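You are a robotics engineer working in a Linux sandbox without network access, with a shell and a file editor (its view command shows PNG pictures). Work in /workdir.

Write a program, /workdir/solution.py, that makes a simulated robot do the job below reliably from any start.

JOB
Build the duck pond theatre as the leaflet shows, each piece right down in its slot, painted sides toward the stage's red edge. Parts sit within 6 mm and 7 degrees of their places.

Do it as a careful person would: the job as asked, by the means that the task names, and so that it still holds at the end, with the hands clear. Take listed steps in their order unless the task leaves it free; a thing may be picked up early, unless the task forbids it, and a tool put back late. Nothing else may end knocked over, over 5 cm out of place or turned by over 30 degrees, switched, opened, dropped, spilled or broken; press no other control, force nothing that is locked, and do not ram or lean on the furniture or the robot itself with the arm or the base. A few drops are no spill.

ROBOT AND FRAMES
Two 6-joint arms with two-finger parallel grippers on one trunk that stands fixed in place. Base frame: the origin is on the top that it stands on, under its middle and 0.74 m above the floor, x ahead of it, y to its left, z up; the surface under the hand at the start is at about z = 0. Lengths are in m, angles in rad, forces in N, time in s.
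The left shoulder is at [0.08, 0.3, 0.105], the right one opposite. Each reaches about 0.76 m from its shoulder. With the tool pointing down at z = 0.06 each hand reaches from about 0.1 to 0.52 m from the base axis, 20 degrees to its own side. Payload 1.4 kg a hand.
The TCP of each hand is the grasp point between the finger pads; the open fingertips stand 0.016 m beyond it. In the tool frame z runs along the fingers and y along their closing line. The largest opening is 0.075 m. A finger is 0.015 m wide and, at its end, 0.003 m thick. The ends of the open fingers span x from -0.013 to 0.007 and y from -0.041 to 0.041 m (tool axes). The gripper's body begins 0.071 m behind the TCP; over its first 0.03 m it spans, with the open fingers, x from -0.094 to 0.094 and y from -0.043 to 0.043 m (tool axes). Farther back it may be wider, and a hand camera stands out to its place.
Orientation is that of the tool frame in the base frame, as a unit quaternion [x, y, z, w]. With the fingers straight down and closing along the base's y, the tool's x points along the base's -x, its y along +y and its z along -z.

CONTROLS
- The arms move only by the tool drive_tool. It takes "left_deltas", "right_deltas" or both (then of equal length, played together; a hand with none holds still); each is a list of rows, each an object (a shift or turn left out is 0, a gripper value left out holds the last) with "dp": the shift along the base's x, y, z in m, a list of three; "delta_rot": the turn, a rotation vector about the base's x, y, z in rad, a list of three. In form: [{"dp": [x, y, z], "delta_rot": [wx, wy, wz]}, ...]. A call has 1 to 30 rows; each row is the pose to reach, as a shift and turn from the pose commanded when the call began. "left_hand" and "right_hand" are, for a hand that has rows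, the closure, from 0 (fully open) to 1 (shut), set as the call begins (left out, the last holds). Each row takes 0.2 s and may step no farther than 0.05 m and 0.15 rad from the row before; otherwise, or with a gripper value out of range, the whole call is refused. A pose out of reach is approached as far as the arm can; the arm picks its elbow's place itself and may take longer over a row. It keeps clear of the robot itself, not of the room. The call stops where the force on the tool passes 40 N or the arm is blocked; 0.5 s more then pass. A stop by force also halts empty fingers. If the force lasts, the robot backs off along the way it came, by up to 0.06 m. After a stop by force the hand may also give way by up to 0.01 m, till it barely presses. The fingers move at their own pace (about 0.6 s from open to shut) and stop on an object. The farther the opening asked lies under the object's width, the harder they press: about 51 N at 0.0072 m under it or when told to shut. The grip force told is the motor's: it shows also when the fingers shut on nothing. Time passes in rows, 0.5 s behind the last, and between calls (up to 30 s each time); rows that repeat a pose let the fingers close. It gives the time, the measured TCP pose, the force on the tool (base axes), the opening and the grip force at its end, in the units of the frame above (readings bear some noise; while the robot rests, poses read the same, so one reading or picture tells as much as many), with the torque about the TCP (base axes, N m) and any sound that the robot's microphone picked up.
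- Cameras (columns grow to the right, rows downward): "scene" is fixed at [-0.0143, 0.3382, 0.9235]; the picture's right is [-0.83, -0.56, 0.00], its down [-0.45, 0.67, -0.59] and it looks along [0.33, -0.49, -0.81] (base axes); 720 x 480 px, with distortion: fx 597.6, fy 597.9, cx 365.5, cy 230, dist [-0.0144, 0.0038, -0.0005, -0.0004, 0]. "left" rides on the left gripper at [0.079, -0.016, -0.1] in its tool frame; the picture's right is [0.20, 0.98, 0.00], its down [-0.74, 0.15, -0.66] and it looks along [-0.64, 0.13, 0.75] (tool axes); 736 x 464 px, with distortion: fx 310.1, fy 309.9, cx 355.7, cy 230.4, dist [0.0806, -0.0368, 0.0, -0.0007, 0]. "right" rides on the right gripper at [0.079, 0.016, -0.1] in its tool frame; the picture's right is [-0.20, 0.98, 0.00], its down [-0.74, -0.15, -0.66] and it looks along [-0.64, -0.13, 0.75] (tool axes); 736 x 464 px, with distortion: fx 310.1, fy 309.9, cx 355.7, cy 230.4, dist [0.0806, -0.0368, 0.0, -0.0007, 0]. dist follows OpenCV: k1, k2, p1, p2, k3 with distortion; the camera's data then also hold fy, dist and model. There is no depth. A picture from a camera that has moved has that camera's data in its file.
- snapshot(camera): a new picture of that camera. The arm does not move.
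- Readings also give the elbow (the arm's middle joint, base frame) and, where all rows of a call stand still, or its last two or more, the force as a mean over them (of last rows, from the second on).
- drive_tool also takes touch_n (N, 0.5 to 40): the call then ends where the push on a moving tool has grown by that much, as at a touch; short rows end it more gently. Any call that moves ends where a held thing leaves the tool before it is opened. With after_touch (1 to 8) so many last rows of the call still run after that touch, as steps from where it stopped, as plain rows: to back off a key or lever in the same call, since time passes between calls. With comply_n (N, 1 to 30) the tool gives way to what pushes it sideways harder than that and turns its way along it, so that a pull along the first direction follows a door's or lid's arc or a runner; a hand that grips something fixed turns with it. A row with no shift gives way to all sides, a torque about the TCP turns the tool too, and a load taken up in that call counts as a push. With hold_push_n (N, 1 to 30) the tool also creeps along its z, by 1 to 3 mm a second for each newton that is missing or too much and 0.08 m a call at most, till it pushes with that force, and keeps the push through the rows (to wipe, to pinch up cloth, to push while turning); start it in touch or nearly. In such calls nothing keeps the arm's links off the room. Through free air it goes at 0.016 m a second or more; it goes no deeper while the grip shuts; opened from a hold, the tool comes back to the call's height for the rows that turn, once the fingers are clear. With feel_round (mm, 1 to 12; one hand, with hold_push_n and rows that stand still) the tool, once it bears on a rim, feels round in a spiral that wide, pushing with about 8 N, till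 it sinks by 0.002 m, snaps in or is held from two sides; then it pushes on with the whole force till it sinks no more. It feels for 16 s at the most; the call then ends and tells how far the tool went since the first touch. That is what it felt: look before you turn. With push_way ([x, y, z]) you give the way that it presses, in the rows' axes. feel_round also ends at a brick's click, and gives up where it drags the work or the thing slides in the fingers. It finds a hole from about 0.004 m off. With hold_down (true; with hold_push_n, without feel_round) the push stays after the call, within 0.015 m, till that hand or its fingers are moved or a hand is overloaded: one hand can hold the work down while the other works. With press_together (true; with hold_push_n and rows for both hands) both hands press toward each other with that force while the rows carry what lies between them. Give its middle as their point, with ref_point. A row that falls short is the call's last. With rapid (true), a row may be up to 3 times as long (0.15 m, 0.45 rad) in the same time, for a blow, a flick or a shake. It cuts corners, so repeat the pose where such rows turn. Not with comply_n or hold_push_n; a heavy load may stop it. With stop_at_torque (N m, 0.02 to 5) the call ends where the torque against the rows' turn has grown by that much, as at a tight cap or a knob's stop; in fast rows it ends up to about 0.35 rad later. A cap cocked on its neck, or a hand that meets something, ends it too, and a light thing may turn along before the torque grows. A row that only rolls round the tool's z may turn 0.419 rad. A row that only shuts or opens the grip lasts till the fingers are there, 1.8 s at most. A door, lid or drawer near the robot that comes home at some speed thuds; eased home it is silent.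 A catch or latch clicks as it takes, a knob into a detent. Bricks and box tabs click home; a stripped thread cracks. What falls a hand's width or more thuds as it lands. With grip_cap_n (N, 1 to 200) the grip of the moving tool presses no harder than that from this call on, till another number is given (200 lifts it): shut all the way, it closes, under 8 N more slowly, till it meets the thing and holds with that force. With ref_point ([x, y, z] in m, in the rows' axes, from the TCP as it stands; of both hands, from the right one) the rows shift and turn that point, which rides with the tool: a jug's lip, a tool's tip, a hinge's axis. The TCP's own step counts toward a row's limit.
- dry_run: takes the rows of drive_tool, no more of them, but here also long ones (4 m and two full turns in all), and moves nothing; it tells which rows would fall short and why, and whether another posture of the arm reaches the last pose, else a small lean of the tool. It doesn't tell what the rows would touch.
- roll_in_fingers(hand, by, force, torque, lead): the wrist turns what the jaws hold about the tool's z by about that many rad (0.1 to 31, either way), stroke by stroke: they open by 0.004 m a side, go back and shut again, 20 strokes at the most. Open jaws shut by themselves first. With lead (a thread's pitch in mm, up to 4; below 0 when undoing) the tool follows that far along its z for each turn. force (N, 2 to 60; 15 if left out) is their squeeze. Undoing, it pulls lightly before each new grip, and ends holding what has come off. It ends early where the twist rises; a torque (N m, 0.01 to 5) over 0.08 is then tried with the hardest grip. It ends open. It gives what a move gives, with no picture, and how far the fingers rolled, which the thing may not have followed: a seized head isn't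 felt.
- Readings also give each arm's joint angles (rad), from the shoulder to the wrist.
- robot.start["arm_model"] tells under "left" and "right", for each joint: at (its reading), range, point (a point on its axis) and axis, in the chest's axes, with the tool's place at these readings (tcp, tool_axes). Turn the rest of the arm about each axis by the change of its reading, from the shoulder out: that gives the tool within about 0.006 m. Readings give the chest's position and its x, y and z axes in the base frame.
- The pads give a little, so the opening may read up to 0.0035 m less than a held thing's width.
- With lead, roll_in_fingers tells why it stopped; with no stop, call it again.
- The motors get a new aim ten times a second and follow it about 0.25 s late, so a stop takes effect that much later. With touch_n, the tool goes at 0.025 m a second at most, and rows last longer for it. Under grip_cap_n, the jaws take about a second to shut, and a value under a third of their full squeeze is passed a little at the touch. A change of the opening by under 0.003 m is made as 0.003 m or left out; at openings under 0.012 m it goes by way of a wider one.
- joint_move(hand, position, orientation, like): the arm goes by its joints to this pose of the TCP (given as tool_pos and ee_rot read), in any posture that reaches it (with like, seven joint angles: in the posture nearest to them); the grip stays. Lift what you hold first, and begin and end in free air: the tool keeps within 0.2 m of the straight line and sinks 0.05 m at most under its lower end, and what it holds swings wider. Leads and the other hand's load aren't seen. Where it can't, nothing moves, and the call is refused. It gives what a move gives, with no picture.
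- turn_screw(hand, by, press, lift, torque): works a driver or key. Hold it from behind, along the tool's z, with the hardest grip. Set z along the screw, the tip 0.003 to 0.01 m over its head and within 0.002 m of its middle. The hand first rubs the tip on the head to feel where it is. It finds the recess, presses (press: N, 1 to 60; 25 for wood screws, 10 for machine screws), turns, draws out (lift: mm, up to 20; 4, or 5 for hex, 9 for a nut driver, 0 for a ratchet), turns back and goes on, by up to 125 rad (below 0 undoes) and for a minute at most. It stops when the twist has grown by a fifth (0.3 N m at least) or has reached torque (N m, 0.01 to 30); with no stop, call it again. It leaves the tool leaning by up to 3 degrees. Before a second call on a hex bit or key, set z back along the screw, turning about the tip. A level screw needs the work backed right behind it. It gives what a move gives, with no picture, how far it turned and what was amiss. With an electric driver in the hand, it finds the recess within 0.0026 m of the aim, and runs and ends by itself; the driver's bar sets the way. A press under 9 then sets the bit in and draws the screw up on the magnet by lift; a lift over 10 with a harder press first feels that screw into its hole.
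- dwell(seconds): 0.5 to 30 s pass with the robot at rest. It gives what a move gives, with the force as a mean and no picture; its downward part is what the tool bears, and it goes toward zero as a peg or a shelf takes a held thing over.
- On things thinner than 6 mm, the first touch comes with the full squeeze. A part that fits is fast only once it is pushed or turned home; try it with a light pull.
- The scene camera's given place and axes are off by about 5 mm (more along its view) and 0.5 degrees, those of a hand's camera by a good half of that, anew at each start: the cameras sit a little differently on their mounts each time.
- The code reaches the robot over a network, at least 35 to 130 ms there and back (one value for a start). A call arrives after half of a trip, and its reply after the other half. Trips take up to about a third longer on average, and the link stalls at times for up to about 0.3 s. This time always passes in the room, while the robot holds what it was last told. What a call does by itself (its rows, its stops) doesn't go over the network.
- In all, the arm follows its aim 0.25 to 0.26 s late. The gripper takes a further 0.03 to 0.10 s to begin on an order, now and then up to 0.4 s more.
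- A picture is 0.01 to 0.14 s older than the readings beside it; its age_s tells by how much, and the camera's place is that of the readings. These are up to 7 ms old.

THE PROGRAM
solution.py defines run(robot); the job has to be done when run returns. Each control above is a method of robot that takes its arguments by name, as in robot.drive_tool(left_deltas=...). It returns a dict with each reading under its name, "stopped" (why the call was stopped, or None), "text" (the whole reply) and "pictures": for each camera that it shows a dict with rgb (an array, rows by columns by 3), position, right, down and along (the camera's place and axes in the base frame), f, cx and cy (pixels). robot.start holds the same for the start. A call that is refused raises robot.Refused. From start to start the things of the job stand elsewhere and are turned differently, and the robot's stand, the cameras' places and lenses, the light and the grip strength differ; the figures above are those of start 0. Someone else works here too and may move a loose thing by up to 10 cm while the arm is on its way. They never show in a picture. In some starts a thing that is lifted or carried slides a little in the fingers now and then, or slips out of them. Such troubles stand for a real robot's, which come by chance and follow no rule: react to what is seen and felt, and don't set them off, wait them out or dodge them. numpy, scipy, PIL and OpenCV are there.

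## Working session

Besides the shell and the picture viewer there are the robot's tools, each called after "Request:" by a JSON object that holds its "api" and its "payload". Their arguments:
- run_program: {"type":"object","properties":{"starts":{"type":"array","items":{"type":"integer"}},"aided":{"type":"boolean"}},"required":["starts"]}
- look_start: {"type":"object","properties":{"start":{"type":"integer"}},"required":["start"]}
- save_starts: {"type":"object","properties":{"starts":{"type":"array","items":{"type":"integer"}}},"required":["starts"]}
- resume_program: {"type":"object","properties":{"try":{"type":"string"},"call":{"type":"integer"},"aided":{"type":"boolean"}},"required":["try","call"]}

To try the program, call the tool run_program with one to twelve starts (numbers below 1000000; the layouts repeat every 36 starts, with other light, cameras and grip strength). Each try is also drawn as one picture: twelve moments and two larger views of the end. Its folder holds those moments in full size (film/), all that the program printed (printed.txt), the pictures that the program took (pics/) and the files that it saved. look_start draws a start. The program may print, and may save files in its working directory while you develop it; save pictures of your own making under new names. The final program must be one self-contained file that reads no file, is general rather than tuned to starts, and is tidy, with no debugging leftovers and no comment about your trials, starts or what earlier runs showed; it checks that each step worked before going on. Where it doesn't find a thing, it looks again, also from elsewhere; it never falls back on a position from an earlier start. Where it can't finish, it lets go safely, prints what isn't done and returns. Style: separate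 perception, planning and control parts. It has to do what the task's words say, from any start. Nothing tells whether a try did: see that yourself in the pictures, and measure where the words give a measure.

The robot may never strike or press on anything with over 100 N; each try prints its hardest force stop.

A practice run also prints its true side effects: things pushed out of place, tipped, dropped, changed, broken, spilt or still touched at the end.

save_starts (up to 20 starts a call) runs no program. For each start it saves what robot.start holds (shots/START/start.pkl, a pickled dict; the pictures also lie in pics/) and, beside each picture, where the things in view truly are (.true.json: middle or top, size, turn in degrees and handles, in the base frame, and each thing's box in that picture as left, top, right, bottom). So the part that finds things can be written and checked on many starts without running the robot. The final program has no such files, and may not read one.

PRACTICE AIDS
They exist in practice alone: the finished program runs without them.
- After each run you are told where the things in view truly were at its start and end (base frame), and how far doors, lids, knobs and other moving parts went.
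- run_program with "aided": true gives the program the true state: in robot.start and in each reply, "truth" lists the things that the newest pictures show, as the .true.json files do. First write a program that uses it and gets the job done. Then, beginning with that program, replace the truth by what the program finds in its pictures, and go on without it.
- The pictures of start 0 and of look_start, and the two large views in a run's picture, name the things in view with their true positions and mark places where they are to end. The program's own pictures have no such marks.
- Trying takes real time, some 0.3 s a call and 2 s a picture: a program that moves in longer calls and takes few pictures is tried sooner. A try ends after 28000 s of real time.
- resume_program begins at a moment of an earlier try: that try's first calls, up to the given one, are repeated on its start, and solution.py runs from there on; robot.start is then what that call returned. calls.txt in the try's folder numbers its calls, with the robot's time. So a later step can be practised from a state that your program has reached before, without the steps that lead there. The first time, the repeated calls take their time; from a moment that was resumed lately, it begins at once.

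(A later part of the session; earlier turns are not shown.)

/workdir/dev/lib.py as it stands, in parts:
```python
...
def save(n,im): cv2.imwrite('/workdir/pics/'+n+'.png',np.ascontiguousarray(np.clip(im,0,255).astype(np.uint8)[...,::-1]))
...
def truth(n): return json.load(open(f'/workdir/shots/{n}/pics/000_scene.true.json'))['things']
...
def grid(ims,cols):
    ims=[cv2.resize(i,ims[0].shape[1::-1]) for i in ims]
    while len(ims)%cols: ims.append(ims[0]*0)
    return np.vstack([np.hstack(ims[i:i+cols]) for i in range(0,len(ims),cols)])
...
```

```bash
cd /workdir; cat dev/show.py; for p in 51:372 88:416 57:368 118:641; do s=${p%:*}; n=${p#*:}; echo == $p; grep -n -B12 -m1 "fixture missed" runs/020_start$s/full.txt | cut -c1-200; done; python3 - <<'E'
import sys; sys.path.insert(0,'/workdir/dev')
from lib import *
ims=[cv2.imread('/workdir/runs/020_start%d/fits/%04d.jpg'%p)[...,::-1] for p in ((51,372),(88,416),(57,368),(118,641))]
save('s',cv2.resize(grid(ims,2),None,fx=.68,fy=.68,interpolation=cv2.INTER_AREA))
E
```

```text
import sys,glob,cv2,numpy as np
run,_,st=sys.argv[1].partition('.'); d=sorted(glob.glob('/workdir/runs/%03d_start%s'%(int(run),st or '*')))[0]; cols=int(sys.argv[2]); ims=[]
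for n in sys.argv[3:]: ims.append(cv2.resize(cv2.imread(d+'/fits/%04d.jpg'%int(n)),(1472,928)))
while len(ims)%cols: ims.append(ims[0]*0)
im=np.vstack([np.hstack(ims[i:i+cols]) for i in range(0,len(ims),cols)]); f=min(1,1700/im.shape[1])
cv2.imwrite('/workdir/pics/a.png',cv2.resize(im,None,fx=f,fy=f,interpolation=cv2.INTER_AREA))
== 51:372
519-    look 365 left b:638/0.97 stage:300/0.92 [-0.7 -0.3 -0.3 0.2 1.2 -2.2] [ 0.2 0.1 0.1 -0.7 -0.1 0.1]
520-    look 365 left b:637/0.97 stage:297/0.93 sky:194/0.89 sun:89/0.88 [-0. -0. -0.1 -0. -0.2 -0.1] [ 0.1 0.1 0.1 -0.6 -0.1 0.1] [ 0. -0.4 0. -2.9 7.6 -3.2] [ 0.7 -0.4 0.2 -2.2 3.8 -0.6]
521-    look 365 left b:638/0.97 stage:300/0.93 sun:89/0.88 sky:195/0.90 [-0.  0. -0.1 -0.1 -0.2 -0.1] [ 0.1 0.  0.1 -0.6 -0.1 0.1] [ 0.1 -0.1 -0. -0.5 -1.5 0.3] [ 0. -0.1 -0.1 -1.1 1.1 -0.9]
522-    look 365 left b:636/0.97 stage:299/0.94 apple:247/0.95 [-0.  0. -0.1 -0.1 -0.2 -0.1] [ 0.1 0.  0.1 -0.6 -0.2 0.1] [ 0.  0.6 -0. -0.9 1.1 -1.1]
523-    look 365 left b:636/0.98 stage:298/0.93 cherr:190/0.96 [-0.  0. -0. -0.1 -0.1 -0.1] [ 0.1 0.  0.1 -0.6 -0.2 0.1] [ 0.2 0.7 -0.2 -1.1 3.8 -6.1]
524-    look 365 left b:635/0.98 stage:297/0.93 secon:96/0.82 [-0.  0. -0. -0.1 -0.1 -0. ] [ 0.  0.  0.1 -0.5 -0.2 0.1] [ 0.  0.1 -0.1 -0.2 -2. -1.3]
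525-  [365] survey sky:True/5 sun:True/-8 apple tr:True/61 cherry t:True/50 second d:True/66
526-== [365] left reed t=827 cpu=156
527-  [365] grasp left reed right [ 0.  -0.2 -1. ] [ 0.  -0.  14.5] 0.004
528-    look 370 right b:766/0.96 stage:68/0.99 left :109/0.83 [-0.1 0.2 0.2 1.4 0.8 -0.4] [-0. -0.1 -0.  0.5 0. -0.2] [-0.1 -0.2 0. -0.3 -0.2 -0.2]
529-    look 372 right b:696/0.97 stage:27/0.19 left :116/0.78 [-0.3 0.3 -0.1 1.  2.8 0.8] [-0. -0.  0. -0. -0. -0.2] [-0.  0.  0.1 -0.9 0.3 0.6]
530-    look 372 right b:697/0.97 left :116/0.78 [-0.3 0.2 -0.1 1.1 2.8 1. ] [-0.  0.  0.1 -0.9 0.3 0.7]
531:  [372] fixture missed True False
== 88:416
616-== [406] left reed t=976 cpu=184
617-  [406] grasp left reed right [ 0.  -0.2 -1. ] [ 0.  -0.  14.5] 0.004
618-    look 410 right b:645/0.99 stage:69/0.99 left :100/0.85 [-0. -0.4 0.2 -0.9 2.5 -0.3] [-0. -0. -0.  0.2 0. -0.2] [-0.1 0.  0.  0.  1. -0.1]
619-  [411] settle [ 0.7  0.3 -1.1  0.7 15.9  1. ] 2.44>1.04 [-2.2  3.1  0.   9.1  0.   0. ]
620-    look 413 right b:644/0.98 stage:24/0.42 left :116/0.77 [-0.3 0.1 -0.2 1.5 2.  0.2] [-0. -0.  0. -0.1 0. -0.3] [ 0. -0.1 0.1 -0.8 -0.6 -0.2]
621-  [414] shut [ 0.1  0.8  0.9  2.3 -1.   5.3] 0.0033 0.004
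622-    look 416 right b:692/0.98 stage:18/0.26 left :82/0.77 [ 0.2 -0.2 -0.5 1.5 1.9 -0. ] [-0. -0.  0.  0. -0. -0.1] [-0.2 -0.7 -0. -3.7 -0.3 -0.2]
623-    look 416 right b:692/0.98 stage:18/0.26 left :82/0.77 J:left  [ 0.1 -0.2 -0.5 1.5 1.9 -0. ] [-0. -0.  0.  0. -0. -0.1] [-0.2 -0.7 -0. -4.1 -0.2 -0.2]
624-    look 416 right b:692/0.98 stage:18/0.26 left :73/0.68 J:left  [ 0.1 -0.2 -0.5 1.5 1.9 -0. ] [-0. -0.  0.  0. -0. -0.1] [-0.2 -0.8 -0.3 9. -0.7 -1.3]
625-    look 416 right b:692/0.98 left :82/0.74 [ 0.1 -0.2 -0.5 1.5 1.8 0.2] [-0.2 -0.7 -0.1 -5.3 -0.2 -0.1]
626-    look 416 right b:692/0.98 left :82/0.75 J:left  [ 0.1 -0.2 -0.5 1.5 1.8 0.1] [-0.2 -0.8 -0.1 -6.4 0. -0.2]
627-    look 416 right b:692/0.98 left :80/0.76 J:left  [ 0.1 -0.2 -0.5 1.5 1.8 0.2] [-0.2 -0.8 -0.1 -6.2 -0. -0.3]
628:  [416] fixture missed True False
== 57:368
500-    look 362 left b:677/1.00 stage:344/0.91 [-0.5 -0.1 -0.1 0.1 1.3 -2.1] [ 0.2 0.  0.1 -0.6 0.2 -0.4]
501-    look 362 left b:677/1.00 stage:345/0.91 sky:130/0.87 sun:77/0.91 [-0.  0. -0. -0.1 0. -0.1] [ 0.2 -0.  0.1 -0.7 0.1 -0.2] [ 0. -0.2 -0.6 0.4 7.1 0.1] [ 0.9 -0.4 -0.6 0.2 7.2 0.1]
502-    look 362 left b:677/1.00 stage:346/0.91 sun:77/0.89 sky:129/0.86 [-0.  0. -0. -0.1 -0. -0.1] [ 0.1 0.  0.1 -0.7 0. -0. ] [ 0.2 -0.2 -0.1 -0.1 1.3 -0.9] [ 0. -0.1 -0.1 -0.1 1.6 -1. ]
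503-    look 362 left b:677/1.00 stage:347/0.91 apple:211/0.99 [ 0. -0. -0. -0. 0. -0.] [ 0.1 0.  0.1 -0.7 0.  0. ] [-0.1 -0.1 -0.2 -1.9 1.7 0.1]
504-    look 362 left b:676/1.00 stage:345/0.91 cherr:159/0.99 [ 0. -0. -0. -0. 0. -0.] [ 0.1 0.  0.1 -0.7 -0. -0. ] [ 0.1 0.3 -0.2 -1.2 -1.7 -4. ]
505-    look 362 left b:677/1.00 stage:346/0.91 secon:75/0.83 [ 0. 0. -0. -0. -0. -0.] [ 0.1 0.  0.1 -0.7 -0. -0. ] [ 0.  0. -0. -0.1 -7.8 2.4]
506-  [362] survey sky:True/-1 sun:True/-6 apple tr:True/-4 cherry t:True/-2 second d:True/25
507-== [362] left reed t=832 cpu=148
508-  [362] grasp left reed right [ 0.  -0.2 -1. ] [ 0.  -0.  14.5] 0.004
509-    look 366 right b:668/0.99 stage:70/0.96 left :109/0.83 [-0.  0.1 0.4 1.3 -0.8 0.1] [-0. -0. -0.  0.4 0. -0.2] [-0.1 -0.1 0. -0.1 -1.2 -1. ]
510-    look 368 right b:621/0.96 stage:27/0.22 left :118/0.78 [ 0. -0.1 -0.  1.7 0.2 1.5] [-0. -0.  0. -0.1 0. -0.2] [ 0. -0.  0.1 -0.6 -0.1 0.4]
511-    look 368 right b:622/0.96 left :120/0.79 [ 0. -0.2 -0.1 1.8 0.1 1.7] [ 0. -0.1 0.1 -0.5 -0.2 0.5]
512:  [368] fixture missed True False
== 118:641
1048-    look 630 right b:464/0.69 stage:0/0.00 [-3.4 1.4 -1.1 1.  4.3 7.2] [ 0. 0. 0. 0. 0. -0.]
1049-  [630] grip [ 0.9 -0.5 -1.1 14.2 -1.8  3.6]
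1050-== [630] arch t=1508 cpu=294
1051-  [630] grasp arch left [ 0.  -0.5 -0.9] [  0.  -22.   29.5] 0.013000000000000001
1052-    look 634 left b:200/0.93 stage:261/0.86 arch:494/0.78 left :22/0.91 right:47/0.71 [-0.2 1.1 -0.4 -1.5 2.1 5.8] [ 0. -0.  0. -0.1 0.1 -0. ] [ 3.8 17.4  2.7 223.9 -60.8 133.8] [-0.  0.  0. -0.3
1053-    look 634 left b:200/0.94 stage:261/0.85 arch:494/0.84 left :22/0.91 right:46/0.74 J:arch [-0.2 1.1 -0.4 -1.6 2.  5.7] [ 0. -0.  0. -0.1 0.1 -0. ] [ 3.9 17.5  2.7 224.4 -61.2 134.4] [-0.  0.  
1054-    look 634 left b:202/0.92 stage:261/0.85 arch:499/0.70 left :22/0.91 right:47/0.73 J:arch [-0.1 1.1 -0.4 -1.6 2.1 5.8] [ 0. -0.  0. -0.1 0.1 -0. ] [ 3.3 16.4  2.7 191.8 -44.9 109.5] [-0.  0.  
1055-  [634] jolted arch
1056-    look 635 right b:0/0.00 stage:0/0.00 arch:138/0.88 left :0/0.00 right:0/0.00 [ 0.7 -0.4 1.9 5.9 -2.5 -0.8] [-0. 0. 0. -0. -0. -0.] [ -0.4 -1.1 -0.2 -25.4  3.4 -12. ] [-0.  0.  0. -0.1 -0.1 0.
1057-    look 639 left b:594/0.92 stage:67/0.96 arch:145/0.96 [ 0.2 -0.2 -0.2 -0.2 1.2 -0.3] [ 0.  0. -0. -0.1 0.  0. ] [ 0.1 -0.2 -0.7 -6.3 3.4 0.8]
1058-    look 641 left b:589/0.88 stage:41/0.00 arch:157/0.94 [ 0.7 -0. -0.1 0.7 0.7 2. ] [-0. 0. -0. -0. 0. 0.] [-0.3 0.3 0. -0.4 1.8 0.6]
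1059-    look 641 left b:589/0.88 arch:157/0.94 [ 0.7 -0. -0.1 0.7 0.7 2. ] [-0.3 0.3 0. -0.4 1.8 0.5]
1060:  [641] fixture missed True False
```

View /workdir/pics/s.png

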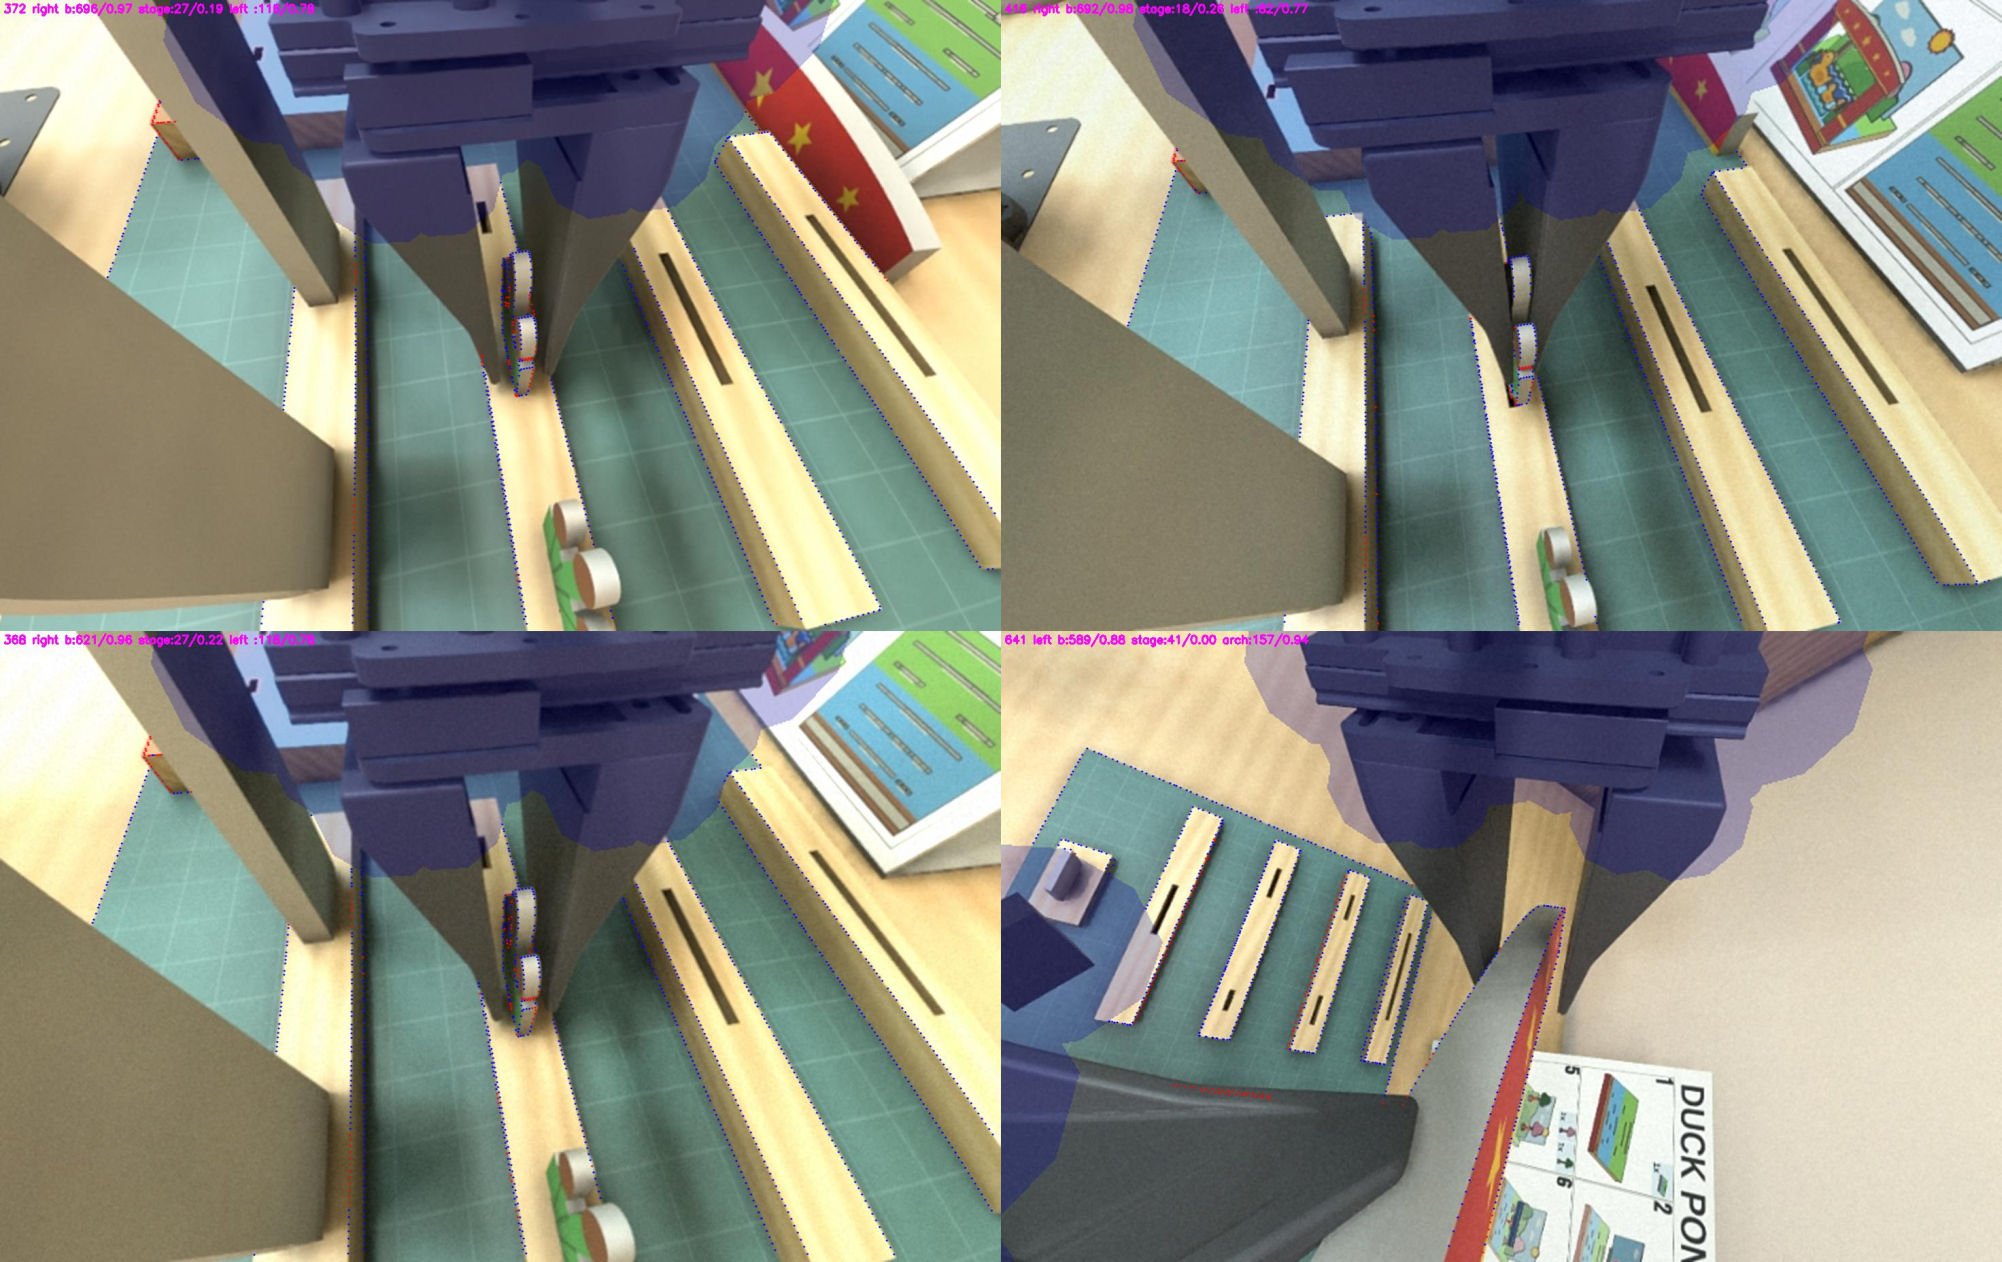

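```bash
cd /workdir; awk '/\[533\] grasp/{f=1} f' runs/020_start45/full.txt | head -75 | cut -c1-230; python3 dev/show.py 20.45 2 550 567 571 577
```

```text
  [533] grasp arch right [ 0.   0.3 -0.9] [ 0.   0.  16.4] 0.013000000000000001
    look 536 right b:133/0.91 stage:139/1.00 arch:187/0.99 [-0.2 -0.2 0.5 0.1 -0.3 -1.2] [ 0.1 0.  0.  0.1 0.1 -0.1] [ 0.3 -0.8  0.7 -10.5 -7.6 -1.2]
    look 538 right b:105/0.99 stage:166/0.98 arch:179/0.93 [ 0.1 -0.1 0.4 0.8 -1.4 0.9] [ 0.1 0.  0. -0.1 -0.2 -0.2] [ 0.2 -0.1 -0.2 2.5 -3.2 0.1]
  [539] shut [0.7 0.3 0.1 1.3 1.7 2.3] 0.0122 0.013000000000000001
    look 541 right b:101/0.93 stage:218/0.99 arch:133/0.99 [-0. -0.4 -0.4 -2.3 0.4 -0.7] [ 0.  0.  0.  0.1 -0.5 0.1] [ 0. -0.5 -0.9 -1.9 -3.7 -0.7]
  [541] grip [ 0.5 -0.1  0.3  3.9  1.4 -1.3]
== [541] arch t=1221 cpu=223
    look 544 left b:298/0.96 stage:549/0.94 arch:358/0.92 left :225/0.96 right:126/0.93 [ 0.1 -0. -0.3 1.5 0.8 -0.7] [-0.1 0.  0. -0.3 -0.5 -0. ] [-0.9 2.6 0.4 6.6 5.2 4.4] [ 0. -0.1 -0.1 -0.4 -1.4 -0.2] [-0. -0. -0.  0.2 -0.1 0.4
    look 545 right b:205/0.98 stage:252/0.79 arch:120/0.91 left :45/0.73 right:0/0.00 [ 0.3 0.5 -0.3 1.8 -4.6 -3.7] [-0.1 0.  0.  0.2 -0.3 0.9] [ 1.1 -0.6 -0.7 -4. -3.7 -2.1] [-0.  0.  0.1 -0.2 -0.1 0.4] [ 0.  0.  0. -0.1 0.2 0. ]
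  [546] settle [-0.4 -0.4 -1.1 -7.9  3.   1.1] glide
    look 547 left b:276/0.99 stage:518/0.94 arch:349/0.94 left :224/0.89 right:125/0.88 [-0.1 0. -0.1 0.4 -0.1 -0.5] [-0.  0.  0. -0.1 -0.3 -0.1] [-0.9 0. -0.1 -0.7 9.1 2.9] [ 0. -0.  0. -0.5 -1.5 0.1] [-0. -0. -0.  0.1 -0.3 1.1]
    look 548 right b:199/0.95 stage:273/0.87 arch:117/0.68 left :36/0.69 right:0/0.00 [ 0.4 0.1 -0.3 -0.1 -3.4 -0.4] [-0.2 0.  0.  0.3 -0.4 1. ] [ 0.6 -0.3 -0.4 -3.1 -2. -0.8] [-0. -0.  0. -0.1 -0.1 1. ] [ 0. -0.  0.  0.  0.5 0. ]
    look 548 right b:195/0.96 stage:272/0.87 arch:116/0.70 left :36/0.69 right:0/0.00 J:arch [ 0.5 -0. -0.2 -0.2 -3.2 -0.1] [-0.2 0.  0.  0.3 -0.3 1. ] [ 0.7  0.8 -0.4 -11.5 -1.9 -1.3] [-0. -0.  0. -0.1 -0.3 1. ] [ 0.  0.  0. -0. 
    look 548 right b:192/0.98 stage:272/0.87 arch:116/0.69 left :36/0.69 right:0/0.00 J:arch [ 0.5 -0. -0.2 -0.2 -3.2 -0.2] [-0.2 0.  0.  0.3 -0.4 1. ] [ 0.7 14.2 -0.7 -32.5 -3.  -0.9] [-0. -0.  0. -0.1 -0.3 1. ] [ 0.  0.  0. -0.1
  [549] settle [  0.6  -0.1  -0.7 -23.1  33.   -3.2] 1.02>1.06 [-11.3  -1.8   0.    0.  -16.9  -5. ]
    look 550 right b:206/0.95 stage:278/0.95 arch:111/0.70 left :37/0.89 right:0/0.00 [ 0.1 0.2 -0.3 0.7 0.7 2.2] [-0.1 -0.  0.  0.1 -0.2 0.9] [-0.1 0.1 -0.1 -0.1 -1.5 1.7] [-0.  0.  0. -0.1 -0.6 0.1] [-0. 0. -0. -0. -0. 0.]
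    look 550 right b:207/0.94 stage:278/0.95 arch:111/0.70 left :37/0.86 right:0/0.00 J:arch [ 0.1 0.2 -0.3 0.7 0.7 2.3] [-0.1 -0.  0.  0.1 -0.2 0.9] [-0.1 0.8 -0.5 -9.8 -1.2 1.3] [-0.  0.  0. -0.1 -0.6 0.1] [-0.  0. -0. -0. -0.1 
    look 550 right b:204/0.96 stage:278/0.95 arch:112/0.94 left :37/0.89 right:0/0.00 J:arch [ 0.2 0.2 -0.3 0.7 0.7 2.2] [-0.1 -0.  0.  0.1 -0.2 0.9] [ 0.1 18.5 -1. -37.5 -3.3  1.7] [-0.  0.  0. -0.1 -0.6 0.1] [-0. 0. -0. -0. -0. 
  [550] jolted arch
  [551] settle [-0.8 -2.2 -0.1 -7.9 -0.9 -9.1] glide
    look 552 right b:183/0.93 stage:258/0.88 arch:115/0.97 left :39/0.62 right:0/0.00 [ 0.5 -0.1 -0.2 -0.9 -1.5 -0.7] [-0.1 0.  0.  0.1 -0.4 0.8] [ 0.9  7.6  0.1 -10.2 -3.4 -1.2] [-0. -0. -0. -0. -0.1 0.5] [-0. 0. 0. -0. 0. 0.]
    look 552 right b:183/0.93 stage:259/0.89 arch:115/0.97 left :39/0.82 right:0/0.00 J:left  [ 0.5 -0.2 -0.1 -1. -1.6 -0.6] [-0.1 0.  0.  0.1 -0.4 0.8] [ 0.9  7.7  0.1 -10.7 -3.5 -1.1] [ 0.  -0.  -0.4 -0.6 -20.5 -3. ] [-0. 0. 0. 
    look 552 right b:183/0.93 stage:258/0.88 arch:115/0.97 left :38/0.66 right:0/0.00 J:left  [ 0.5 -0.1 -0.1 -1. -1.6 -0.6] [-0.1 0.  0.  0.1 -0.4 0.8] [ 0.9  7.6  0.1 -10.7 -3.5 -1.1] [ 0.1 -0. -0.3 2.3 -1.7 16.1] [-0. 0. 0. -0.
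  [553] settle [ -1.   -1.2  -1.  -20.1 -13.5  -1.2] 4.48>1.71 [ -8.9 -19.5  18.8   0.    0.  -20.5]
    look 554 right b:178/0.93 stage:254/0.86 arch:109/0.97 left :35/0.63 right:0/0.00 [ 0.  0.2 -0.2 1.2 1.  2.5] [-0.1 0.  0.  0. -0.3 0.6] [-0.3 3.3 -0.1 -7.1 -0.2 1.7] [ 0. -0. -0.  0. -0.  0.7] [-0. 0. 0. -0. 0. 0.]
    look 554 right b:178/0.93 stage:254/0.86 arch:109/0.97 left :35/0.66 right:0/0.00 J:left  [ 0.  0.2 -0.2 1.2 1.  2.5] [-0.1 0.  0.  0. -0.3 0.6] [-0.3 3.3 -0.1 -7.1 -0.2 1.7] [ 0.2 -0. -0.1 0.4 -2.9 4.9] [-0. 0. 0. -0. 0. 0.]
    look 554 right b:178/0.93 stage:254/0.86 arch:109/0.97 left :34/0.71 right:0/0.00 J:left  [ 0.  0.2 -0.2 1.2 1.  2.5] [-0.1 0.  0.  0. -0.3 0.6] [-0.3 3.3 -0.1 -7.1 -0.2 1.7] [ 0.2 -0.1 -0.  1.4 -0.4 16. ] [-0. 0. 0. -0. 0. 0.
  [555] settle [  1.4  -1.4  -1.2 -29.6 -19.9  -3.6] 2.25>2.09 [-7.6 -8.5  3.7  0.   0.  -7.4]
    look 556 right b:176/0.94 stage:250/0.87 arch:111/0.95 left :45/0.66 right:12/0.00 [ 0.  0.2 -0.2 0.8 1.  0.9] [-0.1 0.  0.  0.1 -0.3 0.6] [-0.1 2. -0.2 -4.8 0.1 0.6] [-0. -0. -0. -0. -0.1 0.8] [ 0. -0. -0.  0.1 0.2 -0.1]
    look 556 right b:176/0.95 stage:250/0.88 arch:111/0.95 left :48/0.76 right:12/0.00 J:left  [ 0.  0.1 -0.2 0.8 0.9 1.1] [-0.1 0.  0.  0.1 -0.3 0.6] [-0.1 2. -0.2 -4.7 0.  0.7] [ 0.3 -0.1 -0.1  0.1 -21.  2. ] [ 0. -0. -0.  0.1 0
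    look 556 right b:176/0.94 stage:250/0.88 arch:111/0.95 left :49/0.88 right:12/0.00 J:left  [ 0.  0.1 -0.2 0.8 0.9 1. ] [-0.1 0.  0.  0.1 -0.3 0.6] [-0.1 2. -0.2 -4.8 -0.  0.7] [ 0.7 -0.4  0.3  4.6 -32.5  5.5] [ 0. -0. -0.  0.1
    look 556 right b:175/0.93 stage:251/0.88 arch:112/0.95 left :45/0.66 [ 0.  0.2 -0.2 0.8 1.  0.9] [-0.1 0.  0.  0.1 -0.3 0.6] [-0.1 2.1 -0.2 -4.9 0.1 0.6] [-0. -0. -0. -0. -0.1 0.8]
    look 556 right b:176/0.94 stage:251/0.87 arch:111/0.95 left :48/0.80 J:left  [ 0.  0.1 -0.2 0.8 0.9 1.1] [-0.1 0.  0.  0.1 -0.3 0.6] [-0.1 2. -0.2 -4.9 0.  0.7] [ 0.3 -0.1 -0.1  0.1 -20.9  1.9]
    look 556 right b:176/0.93 stage:251/0.87 arch:112/0.95 left :49/0.88 J:left  [ 0.  0.1 -0.2 0.8 0.9 1. ] [-0.1 0.  0.  0.1 -0.3 0.6] [-0.1 2. -0.2 -4.7 0.  0.7] [ 0.6 -0.2  0.  0.4 -30.8  3.4]
  [557] settle [  0.9   0.1   0.2 -14.8  -5.1  -1.2] 1.65>1.11 [-23.3  -9.    6.7   0.  -36.  -15.4]
    look 558 right b:175/0.91 stage:254/0.91 arch:114/0.95 left :41/0.71 right:12/0.08 [ 0.2 -0. -0.2 -0.  0.2 -1.5] [-0.1 0.  0.  0.1 -0.4 0.7] [ 0.5 0.8 -0.2 -3.4 -0.5 -1.4] [-0. -0. -0. -0. -0.1 0.4] [ 0. -0.1 -0.  0.3 0.9 -0.3
    look 558 right b:174/0.90 stage:254/0.90 arch:115/0.96 left :40/0.72 [ 0.2 -0. -0.2 -0.  0.2 -1.4] [-0.1 0.  0.  0.1 -0.3 0.7] [ 0.5 0.8 -0.2 -3.3 -0.4 -1.4] [-0. -0. -0. -0. -0.2 0.4]
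  [559] settle [ -0.   -0.4  -0.5 -19.4  -7.1   0.1] 1.77>0.72 [ 2.2 -6.2  5.7  0.   0.   0. ]
    look 560 right b:172/0.88 stage:251/0.92 arch:114/0.95 left :36/0.61 right:6/0.50 [-0.1 0.1 -0.2 0.6 1.4 1.1] [-0.1 0.  0.  0.1 -0.3 0.4] [-0.2 1.2 -0.2 -4.  0.8 1. ] [-0. -0. -0. -0. -0.2 0.2] [-0.  0.1 0. -0.5 -0.9 0.4]
    look 560 right b:172/0.88 stage:250/0.91 arch:114/0.95 left :33/0.82 right:6/0.50 J:left  [-0.1 0. -0.2 0.6 1.3 1.2] [-0.1 0.  0.  0.1 -0.3 0.4] [-0.2 1.1 -0.2 -3.9 0.7 1. ] [ 0.2 -0.  -0.4  0.8 -19.5 -2.2] [-0.  0.1 0.1 -0.5 
    look 560 right b:172/0.88 stage:251/0.91 arch:114/0.95 left :30/0.77 right:6/0.50 J:left  [-0.1 0. -0.2 0.6 1.3 1.2] [-0.1 0.  0.  0.1 -0.3 0.4] [-0.2 1.1 -0.2 -4.  0.7 1. ] [ 0.2 -0.  -0.6 -0. -22.6 -7.4] [-0.  0.1 0.1 -0.5 -
  [561] settle [  0.4   0.3  -0.4 -22.5  -7.5  -1.8] 0.91>0.81 [-1.7 -2.8  0.   0.   0.   0. ]
    look 562 right b:173/0.89 stage:248/0.93 arch:122/0.90 left :40/0.70 right:11/0.36 [ 0.2 -0.3 -0.1 -0.  0.3 -3.2] [-0.1 0.  0.  0.2 -0.4 0.6] [ 0.7 0.4 -0.1 -2.6 0.3 -2.4] [-0. -0. -0. -0. -0.1 0.4] [ 0. -0. -0.  0.2 0.1 -0.2]
  [563] settle [  0.5  -0.2   1.1 -10.4   2.7   0.2] 1.39>0.88 [-16.7  -6.3   6.5   0.  -25.1 -13.9]
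    look 564 right b:171/0.91 stage:253/0.87 arch:116/0.93 left :36/0.64 right:11/0.27 [ 0.1 0.1 -0.1 1.  0.2 0.7] [-0.1 0.  0.  0.1 -0.3 0.6] [ 0.1 0.9 0. -2. -0.1 1. ] [-0. -0.  0. -0. -0.2 0.3] [ 0. -0. -0.  0.2 0. -0.1]
    look 564 right b:171/0.92 stage:252/0.88 arch:116/0.92 left :38/0.82 right:11/0.27 J:left  [ 0.1 0.1 -0.1 0.9 0.1 0.8] [-0.1 0.  0.  0.1 -0.3 0.6] [ 0.  0.8 0. -1.9 -0.2 1.1] [ 0.1 -0.  -0.1  0.1 -17.  -0.7] [-0. -0. -0.  0.2 
    look 564 right b:171/0.92 stage:252/0.87 arch:116/0.92 left :38/0.82 right:11/0.27 J:left  [ 0.1 0.1 -0.1 0.9 0.1 0.8] [-0.1 0.  0.  0.1 -0.3 0.6] [ 0.  0.8 0. -1.9 -0.2 1.1] [ 0.3 -0.  -0.1  1. -22.5 -0.1] [ 0. -0. -0.  0.2 -
  [564] lined [  0.6   0.7   1.1 -11.8   3.1   0.7] 8 [ 0.2  0.2 -1.  -3.   2.5 -0. ]
  [565] plunged [ 3.5  0.7  6.3  2.9  0.8 11.5] 0
  [566] pushed [ 3.5  0.5 13.9  3.   0.5 10.6]
    look 567 left b:296/0.97 stage:528/0.93 arch:334/0.52 left :224/0.93 right:117/0.57 [ 0.  0. -0. -0. -0.7 0.2] [ 0.  0.1 0.  0.2 -0.5 -0.1] [-0.1 -2.2 -0.8 8.9 -0.2 -0.5] [ 0.  0.1 0.  0.1 0.2 -0.5] [ 0.2 0.4 0.1 -0.9 0.2 -0.2
    look 567 left b:296/0.96 stage:528/0.93 arch:333/0.53 left :223/0.93 right:117/0.57 J:arch [ 0.  0. -0.  0. -0.7 0.2] [ 0.  0.1 0.  0.2 -0.6 -0.1] [ 0.2 -4.5 -1.3 11. -1.9 0.6] [ 0.  0.1 0.  0.1 0.2 -0.5] [ 0.2 0.4 0.1 -0.9 0.
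    look 567 left b:296/0.97 stage:527/0.93 arch:321/0.56 left :224/0.93 right:117/0.56 J:arch [-0.  0. -0.  0. -0.7 0.2] [ 0.  0.1 0.  0.2 -0.6 -0.1] [ 0.3 -10.  -1.6  8.2 -3.3 -0.8] [ 0.  0.1 0.  0.1 0.2 -0.5] [ 0.2 0.4 0.1 -1. 
    look 567 left b:295/0.97 stage:532/0.93 arch:335/0.52 left :223/0.93 right:112/0.90 J:right [ 0.  0. -0.1 -0. -0.7 0.3] [-0.  0.1 0.  0. -0.3 -0.5] [-0.1 -2.1 -0.8 8.8 -0.4 -0.5] [ 0.  0.1 0.  0.1 0.2 -1.1] [-0.1 0.4 0.6 -1.1 
  [567] jolted right pillar
    look 567 left b:297/0.97 stage:532/0.93 left :224/0.93 right:123/0.56 [ 0.  0. -0.  0. -0.7 0.2] [ 0.  0.1 0.  0.2 -0.5 -0.1] [ 0.  0.1 0.  0.1 0.1 -0.5] [ 0.2 0.4 0. -0.9 -0.1 -0.4]
    look 567 left b:295/0.97 stage:534/0.93 left :224/0.93 right:113/0.88 J:right [ 0.  0. -0.1 0. -0.7 0.2] [-0.1 0.1 0.  0. -0.3 -0.5] [ 0.  0.1 0.  0.1 0.1 -1.1] [-0.1 0.4 0.5 -0. 22. -6. ]
  [567] jolted right pillar
    look 569 left b:176/0.97 stage:393/0.94 arch:323/0.42 left :297/0.98 right:142/0.95 [ 0.1 0. -0.3 -0.1 -1.8 -0.3] [ 0.1 -0.1 0.1 0.1 -0.2 -0.3] [ 0. -0.3 -0.4 4.6 -0.2 -0.2] [ 0. -0.  0. -0.8 -0.5 -1.8] [ 0.3 -0.5 -0.7 3.5 3.3
    look 569 left b:176/0.97 stage:393/0.94 arch:321/0.41 left :297/0.98 right:144/0.95 J:arch [ 0.1 0. -0.3 -0.1 -1.9 -0.3] [ 0.1 -0.1 0.1 0.1 -0.2 -0.3] [ 0.1 -0.4 -0.4 4.8 -0.4 0. ] [ 0. -0.  0. -0.8 -0.5 -1.8] [ 0.3 -0.5 -0.8 
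    look 569 left b:176/0.97 stage:393/0.94 arch:323/0.42 left :297/0.98 right:141/0.95 J:arch [ 0.1 0. -0.3 -0.1 -1.9 -0.3] [ 0.1 -0.1 0.1 0.1 -0.2 -0.3] [ 0.1 -0.3 -0.4 5. -0.3 0.2] [ 0. -0.  0. -0.8 -0.5 -1.9] [ 0.3 -0.4 -0.7 3
    look 569 left b:176/0.97 stage:394/0.95 left :297/0.98 right:144/0.94 [ 0.1 0. -0.3 -0.1 -1.8 -0.3] [ 0.1 -0.1 0.1 0.1 -0.2 -0.3] [ 0. -0.  0. -0.8 -0.5 -1.8] [ 0.3 -0.5 -0.8 3.3 3.2 -1.8]
    look 570 left b:174/0.97 stage:391/0.94 arch:320/0.41 left :297/0.99 right:141/0.92 [ 0.  0. -0.2 -0.1 -0.  0.1] [ 0.1 -0.  0.1 0.1 -0.2 -0.4] [-0. -0.2 -0.5 4.9 0.3 1.2] [-0.  0.  0.1 -0.8 -1.2 -1.5] [ 0.1 -0.1 -0. -0.4 0.8 -
    look 570 left b:174/0.97 stage:391/0.95 arch:322/0.41 left :297/0.98 right:141/0.93 J:arch [ 0.  0. -0.2 -0.1 -0.  0.1] [ 0.1 -0.  0.1 0.1 -0.2 -0.4] [ 0. -0.2 -0.5 5.3 0.4 1.7] [-0.  0.  0.1 -0.8 -1.2 -1.5] [ 0. -0.1 -0. -0.5
    look 570 left b:174/0.97 stage:391/0.94 arch:303/0.45 left :297/0.99 right:144/0.93 J:arch [ 0.  0. -0.2 -0.1 -0.  0.2] [ 0.1 -0.  0.1 0.1 -0.2 -0.3] [ 0. -9.2 -0.7 4.1 -1. -0.5] [ 0.  0.  0.1 -0.8 -1.2 -1.5] [ 0.1 -0.1 -0.1 -
    look 570 left b:174/0.97 stage:391/0.94 left :297/0.98 right:143/0.92 [ 0. -0. -0.2 -0.1 -0.  0.2] [ 0.1 -0.  0.1 0.1 -0.2 -0.4] [-0.  0.  0.1 -0.8 -1.2 -1.4] [ 0.1 -0.1 -0.1 -0.5 0.6 -1. ]
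    look 571 right b:171/0.87 stage:205/0.88 arch:114/0.70 left :57/0.76 right:12/0.33 [ 0.2 -0. -0.  0.2 -0.9 -0.8] [-0.2 0.  0.  0.2 -0.3 0.8] [ 0.1 -0.7  1.2 -22.5 -2.5  2.8] [-0.1 0.  0. -0. -0.2 -0. ] [ 0.1 -0.5 -0.4 7.5 3.4 
    look 571 right b:171/0.87 stage:204/0.88 arch:114/0.79 left :57/0.76 right:13/0.31 J:arch [ 0.1 -0. -0.  0.1 -1. -0.7] [-0.2 0.  0.  0.2 -0.3 0.8] [ 0.5 -2.7 -2.2 -61.7 -3.  -2. ] [-0.1 0. -0. -0. -0.2 -0. ] [ 0.1 -0.5 -0.4 7.
    look 571 right b:171/0.87 stage:204/0.88 arch:114/0.78 left :57/0.76 right:10/0.60 J:arch [ 0.1 -0. -0.  0.1 -1. -0.7] [-0.2 0.  0.  0.2 -0.3 0.8] [ 0.5 -1.9 -2.5 -66.3 -2.8 -2.4] [-0.1 -0. -0. -0. -0.2 -0. ] [ 0.1 -0.4 -0.4 7
  [571] jolted arch
  [572] settle [  1.2   0.5   0.2 -46.3 -31.3  -3.4] 4.14>2.06 [  0.  -22.    3.1   0.  -13.5 -20.9]
    look 573 right b:176/0.89 stage:204/0.83 arch:112/0.77 left :55/0.79 right:12/0.17 [ 0.1 0. -0.2 -0.5 0.9 0.3] [-0.2 0.  0.  0.2 -0.2 0.7] [-0. -0. -0.2 -0.1 0.5 0.3] [-0. -0. -0.  0. -0.1 -0. ] [-0. -0. -0. -0.2 -0.4 0.1]
    look 573 right b:176/0.88 stage:201/0.86 arch:105/0.84 left :55/0.79 right:12/0.17 J:arch [ 0.1 0. -0.2 -0.5 0.9 0.3] [-0.2 0.  0.  0.2 -0.2 0.7] [ 0. -3.1 -0.1 5.3 0.3 0.5] [-0. -0. -0.  0. -0.1 0. ] [-0. -0. -0. -0.2 -0.4 0.
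    look 573 right b:176/0.88 stage:201/0.85 arch:107/0.82 left :56/0.79 right:12/0.17 J:arch [ 0.1 0. -0.2 -0.5 0.9 0.3] [-0.2 0.  0.  0.2 -0.2 0.7] [ 0. -2.3 -0.1 4.1 0.4 0.4] [-0. -0. -0. -0. -0.1 0. ] [-0. -0. -0. -0.3 -0.5 0.
    look 573 right b:176/0.90 stage:203/0.85 arch:112/0.77 left :55/0.81 [ 0.  0. -0.2 -0.5 0.9 0.2] [-0.2 0.  0.  0.2 -0.2 0.7] [-0. -0. -0.2 -0.1 0.6 0.2] [-0. -0. -0.  0. -0.1 0. ]
```

View /workdir/pics/a.png

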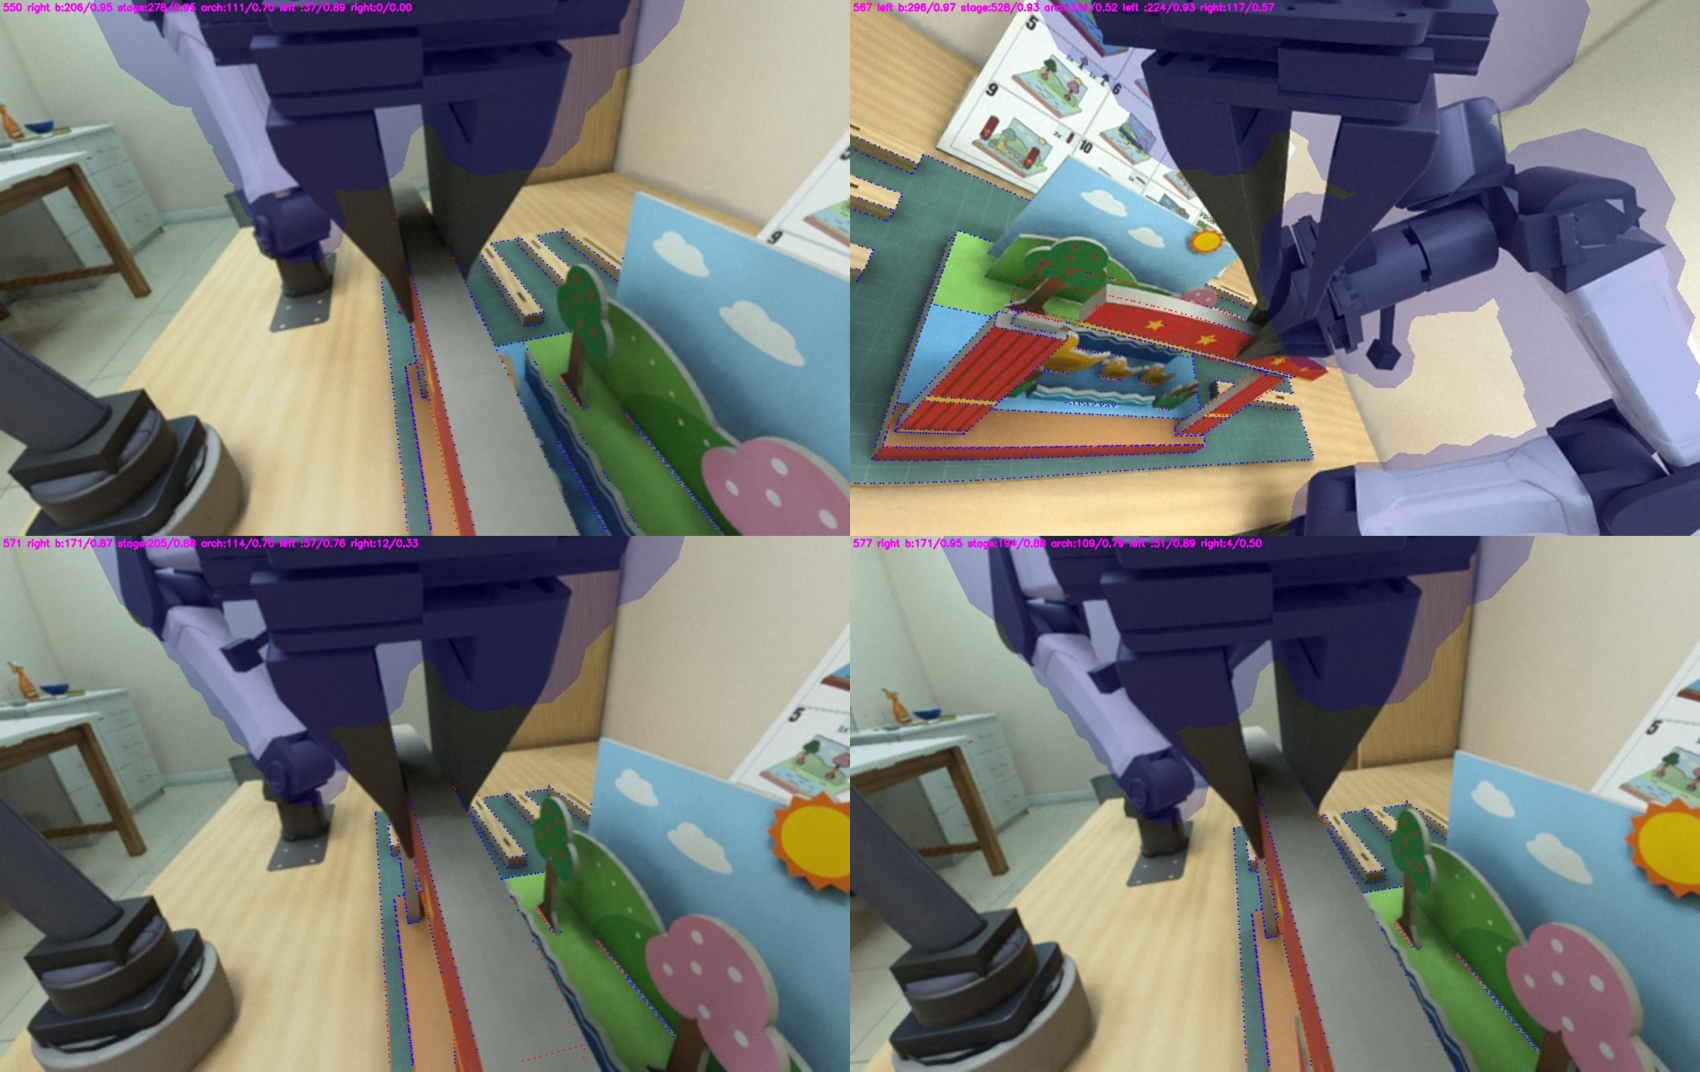

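```bash
cd /workdir; python3 - <<'E'
import sys; sys.path.insert(0,'/workdir/dev')
from lib import *
print([t for t in truth(0) if 'arch' in t['name']])
ims=[cv2.imread('/workdir/runs/020_start45/fits/%04d.jpg'%p)[260:928,560:1060,::-1] for p in (545,548,550,552)]
save('s',np.hstack(ims))
E
grep -h "look.* right .*arch:\|look.* left .*arch:" runs/020_start{42,78,51,52,88,43,57}/full.txt | grep -v J: | grep -o "arch:1[0-9][0-9]/[0-9.]*" | cut -d/ -f2 | sort | uniq -c | tr '\n' ' '
```

```text
[{'name': 'star arch', 'centre': [0.439, -0.16, 0.029], 'size': [0.256, 0.013, 0.039], 'yaw': -90.0, 'tilt': 0, 'foot_top_z': [0.009, 0.048], 'box': [263, 178, 351, 280]}]
      1 0.44       1 0.59       2 0.63       3 0.68       2 0.72       1 0.74       3 0.76       1 0.77       2 0.78       3 0.79       2 0.80       2 0.81       2 0.82       9 0.83       7 0.84       5 0.85       3 0.86       3 0.87       6 0.88       5 0.89       2 0.90       7 0.91       5 0.92       4 0.93       3 0.94       4 0.95       3 0.96       4 0.99       1 1.00 
```

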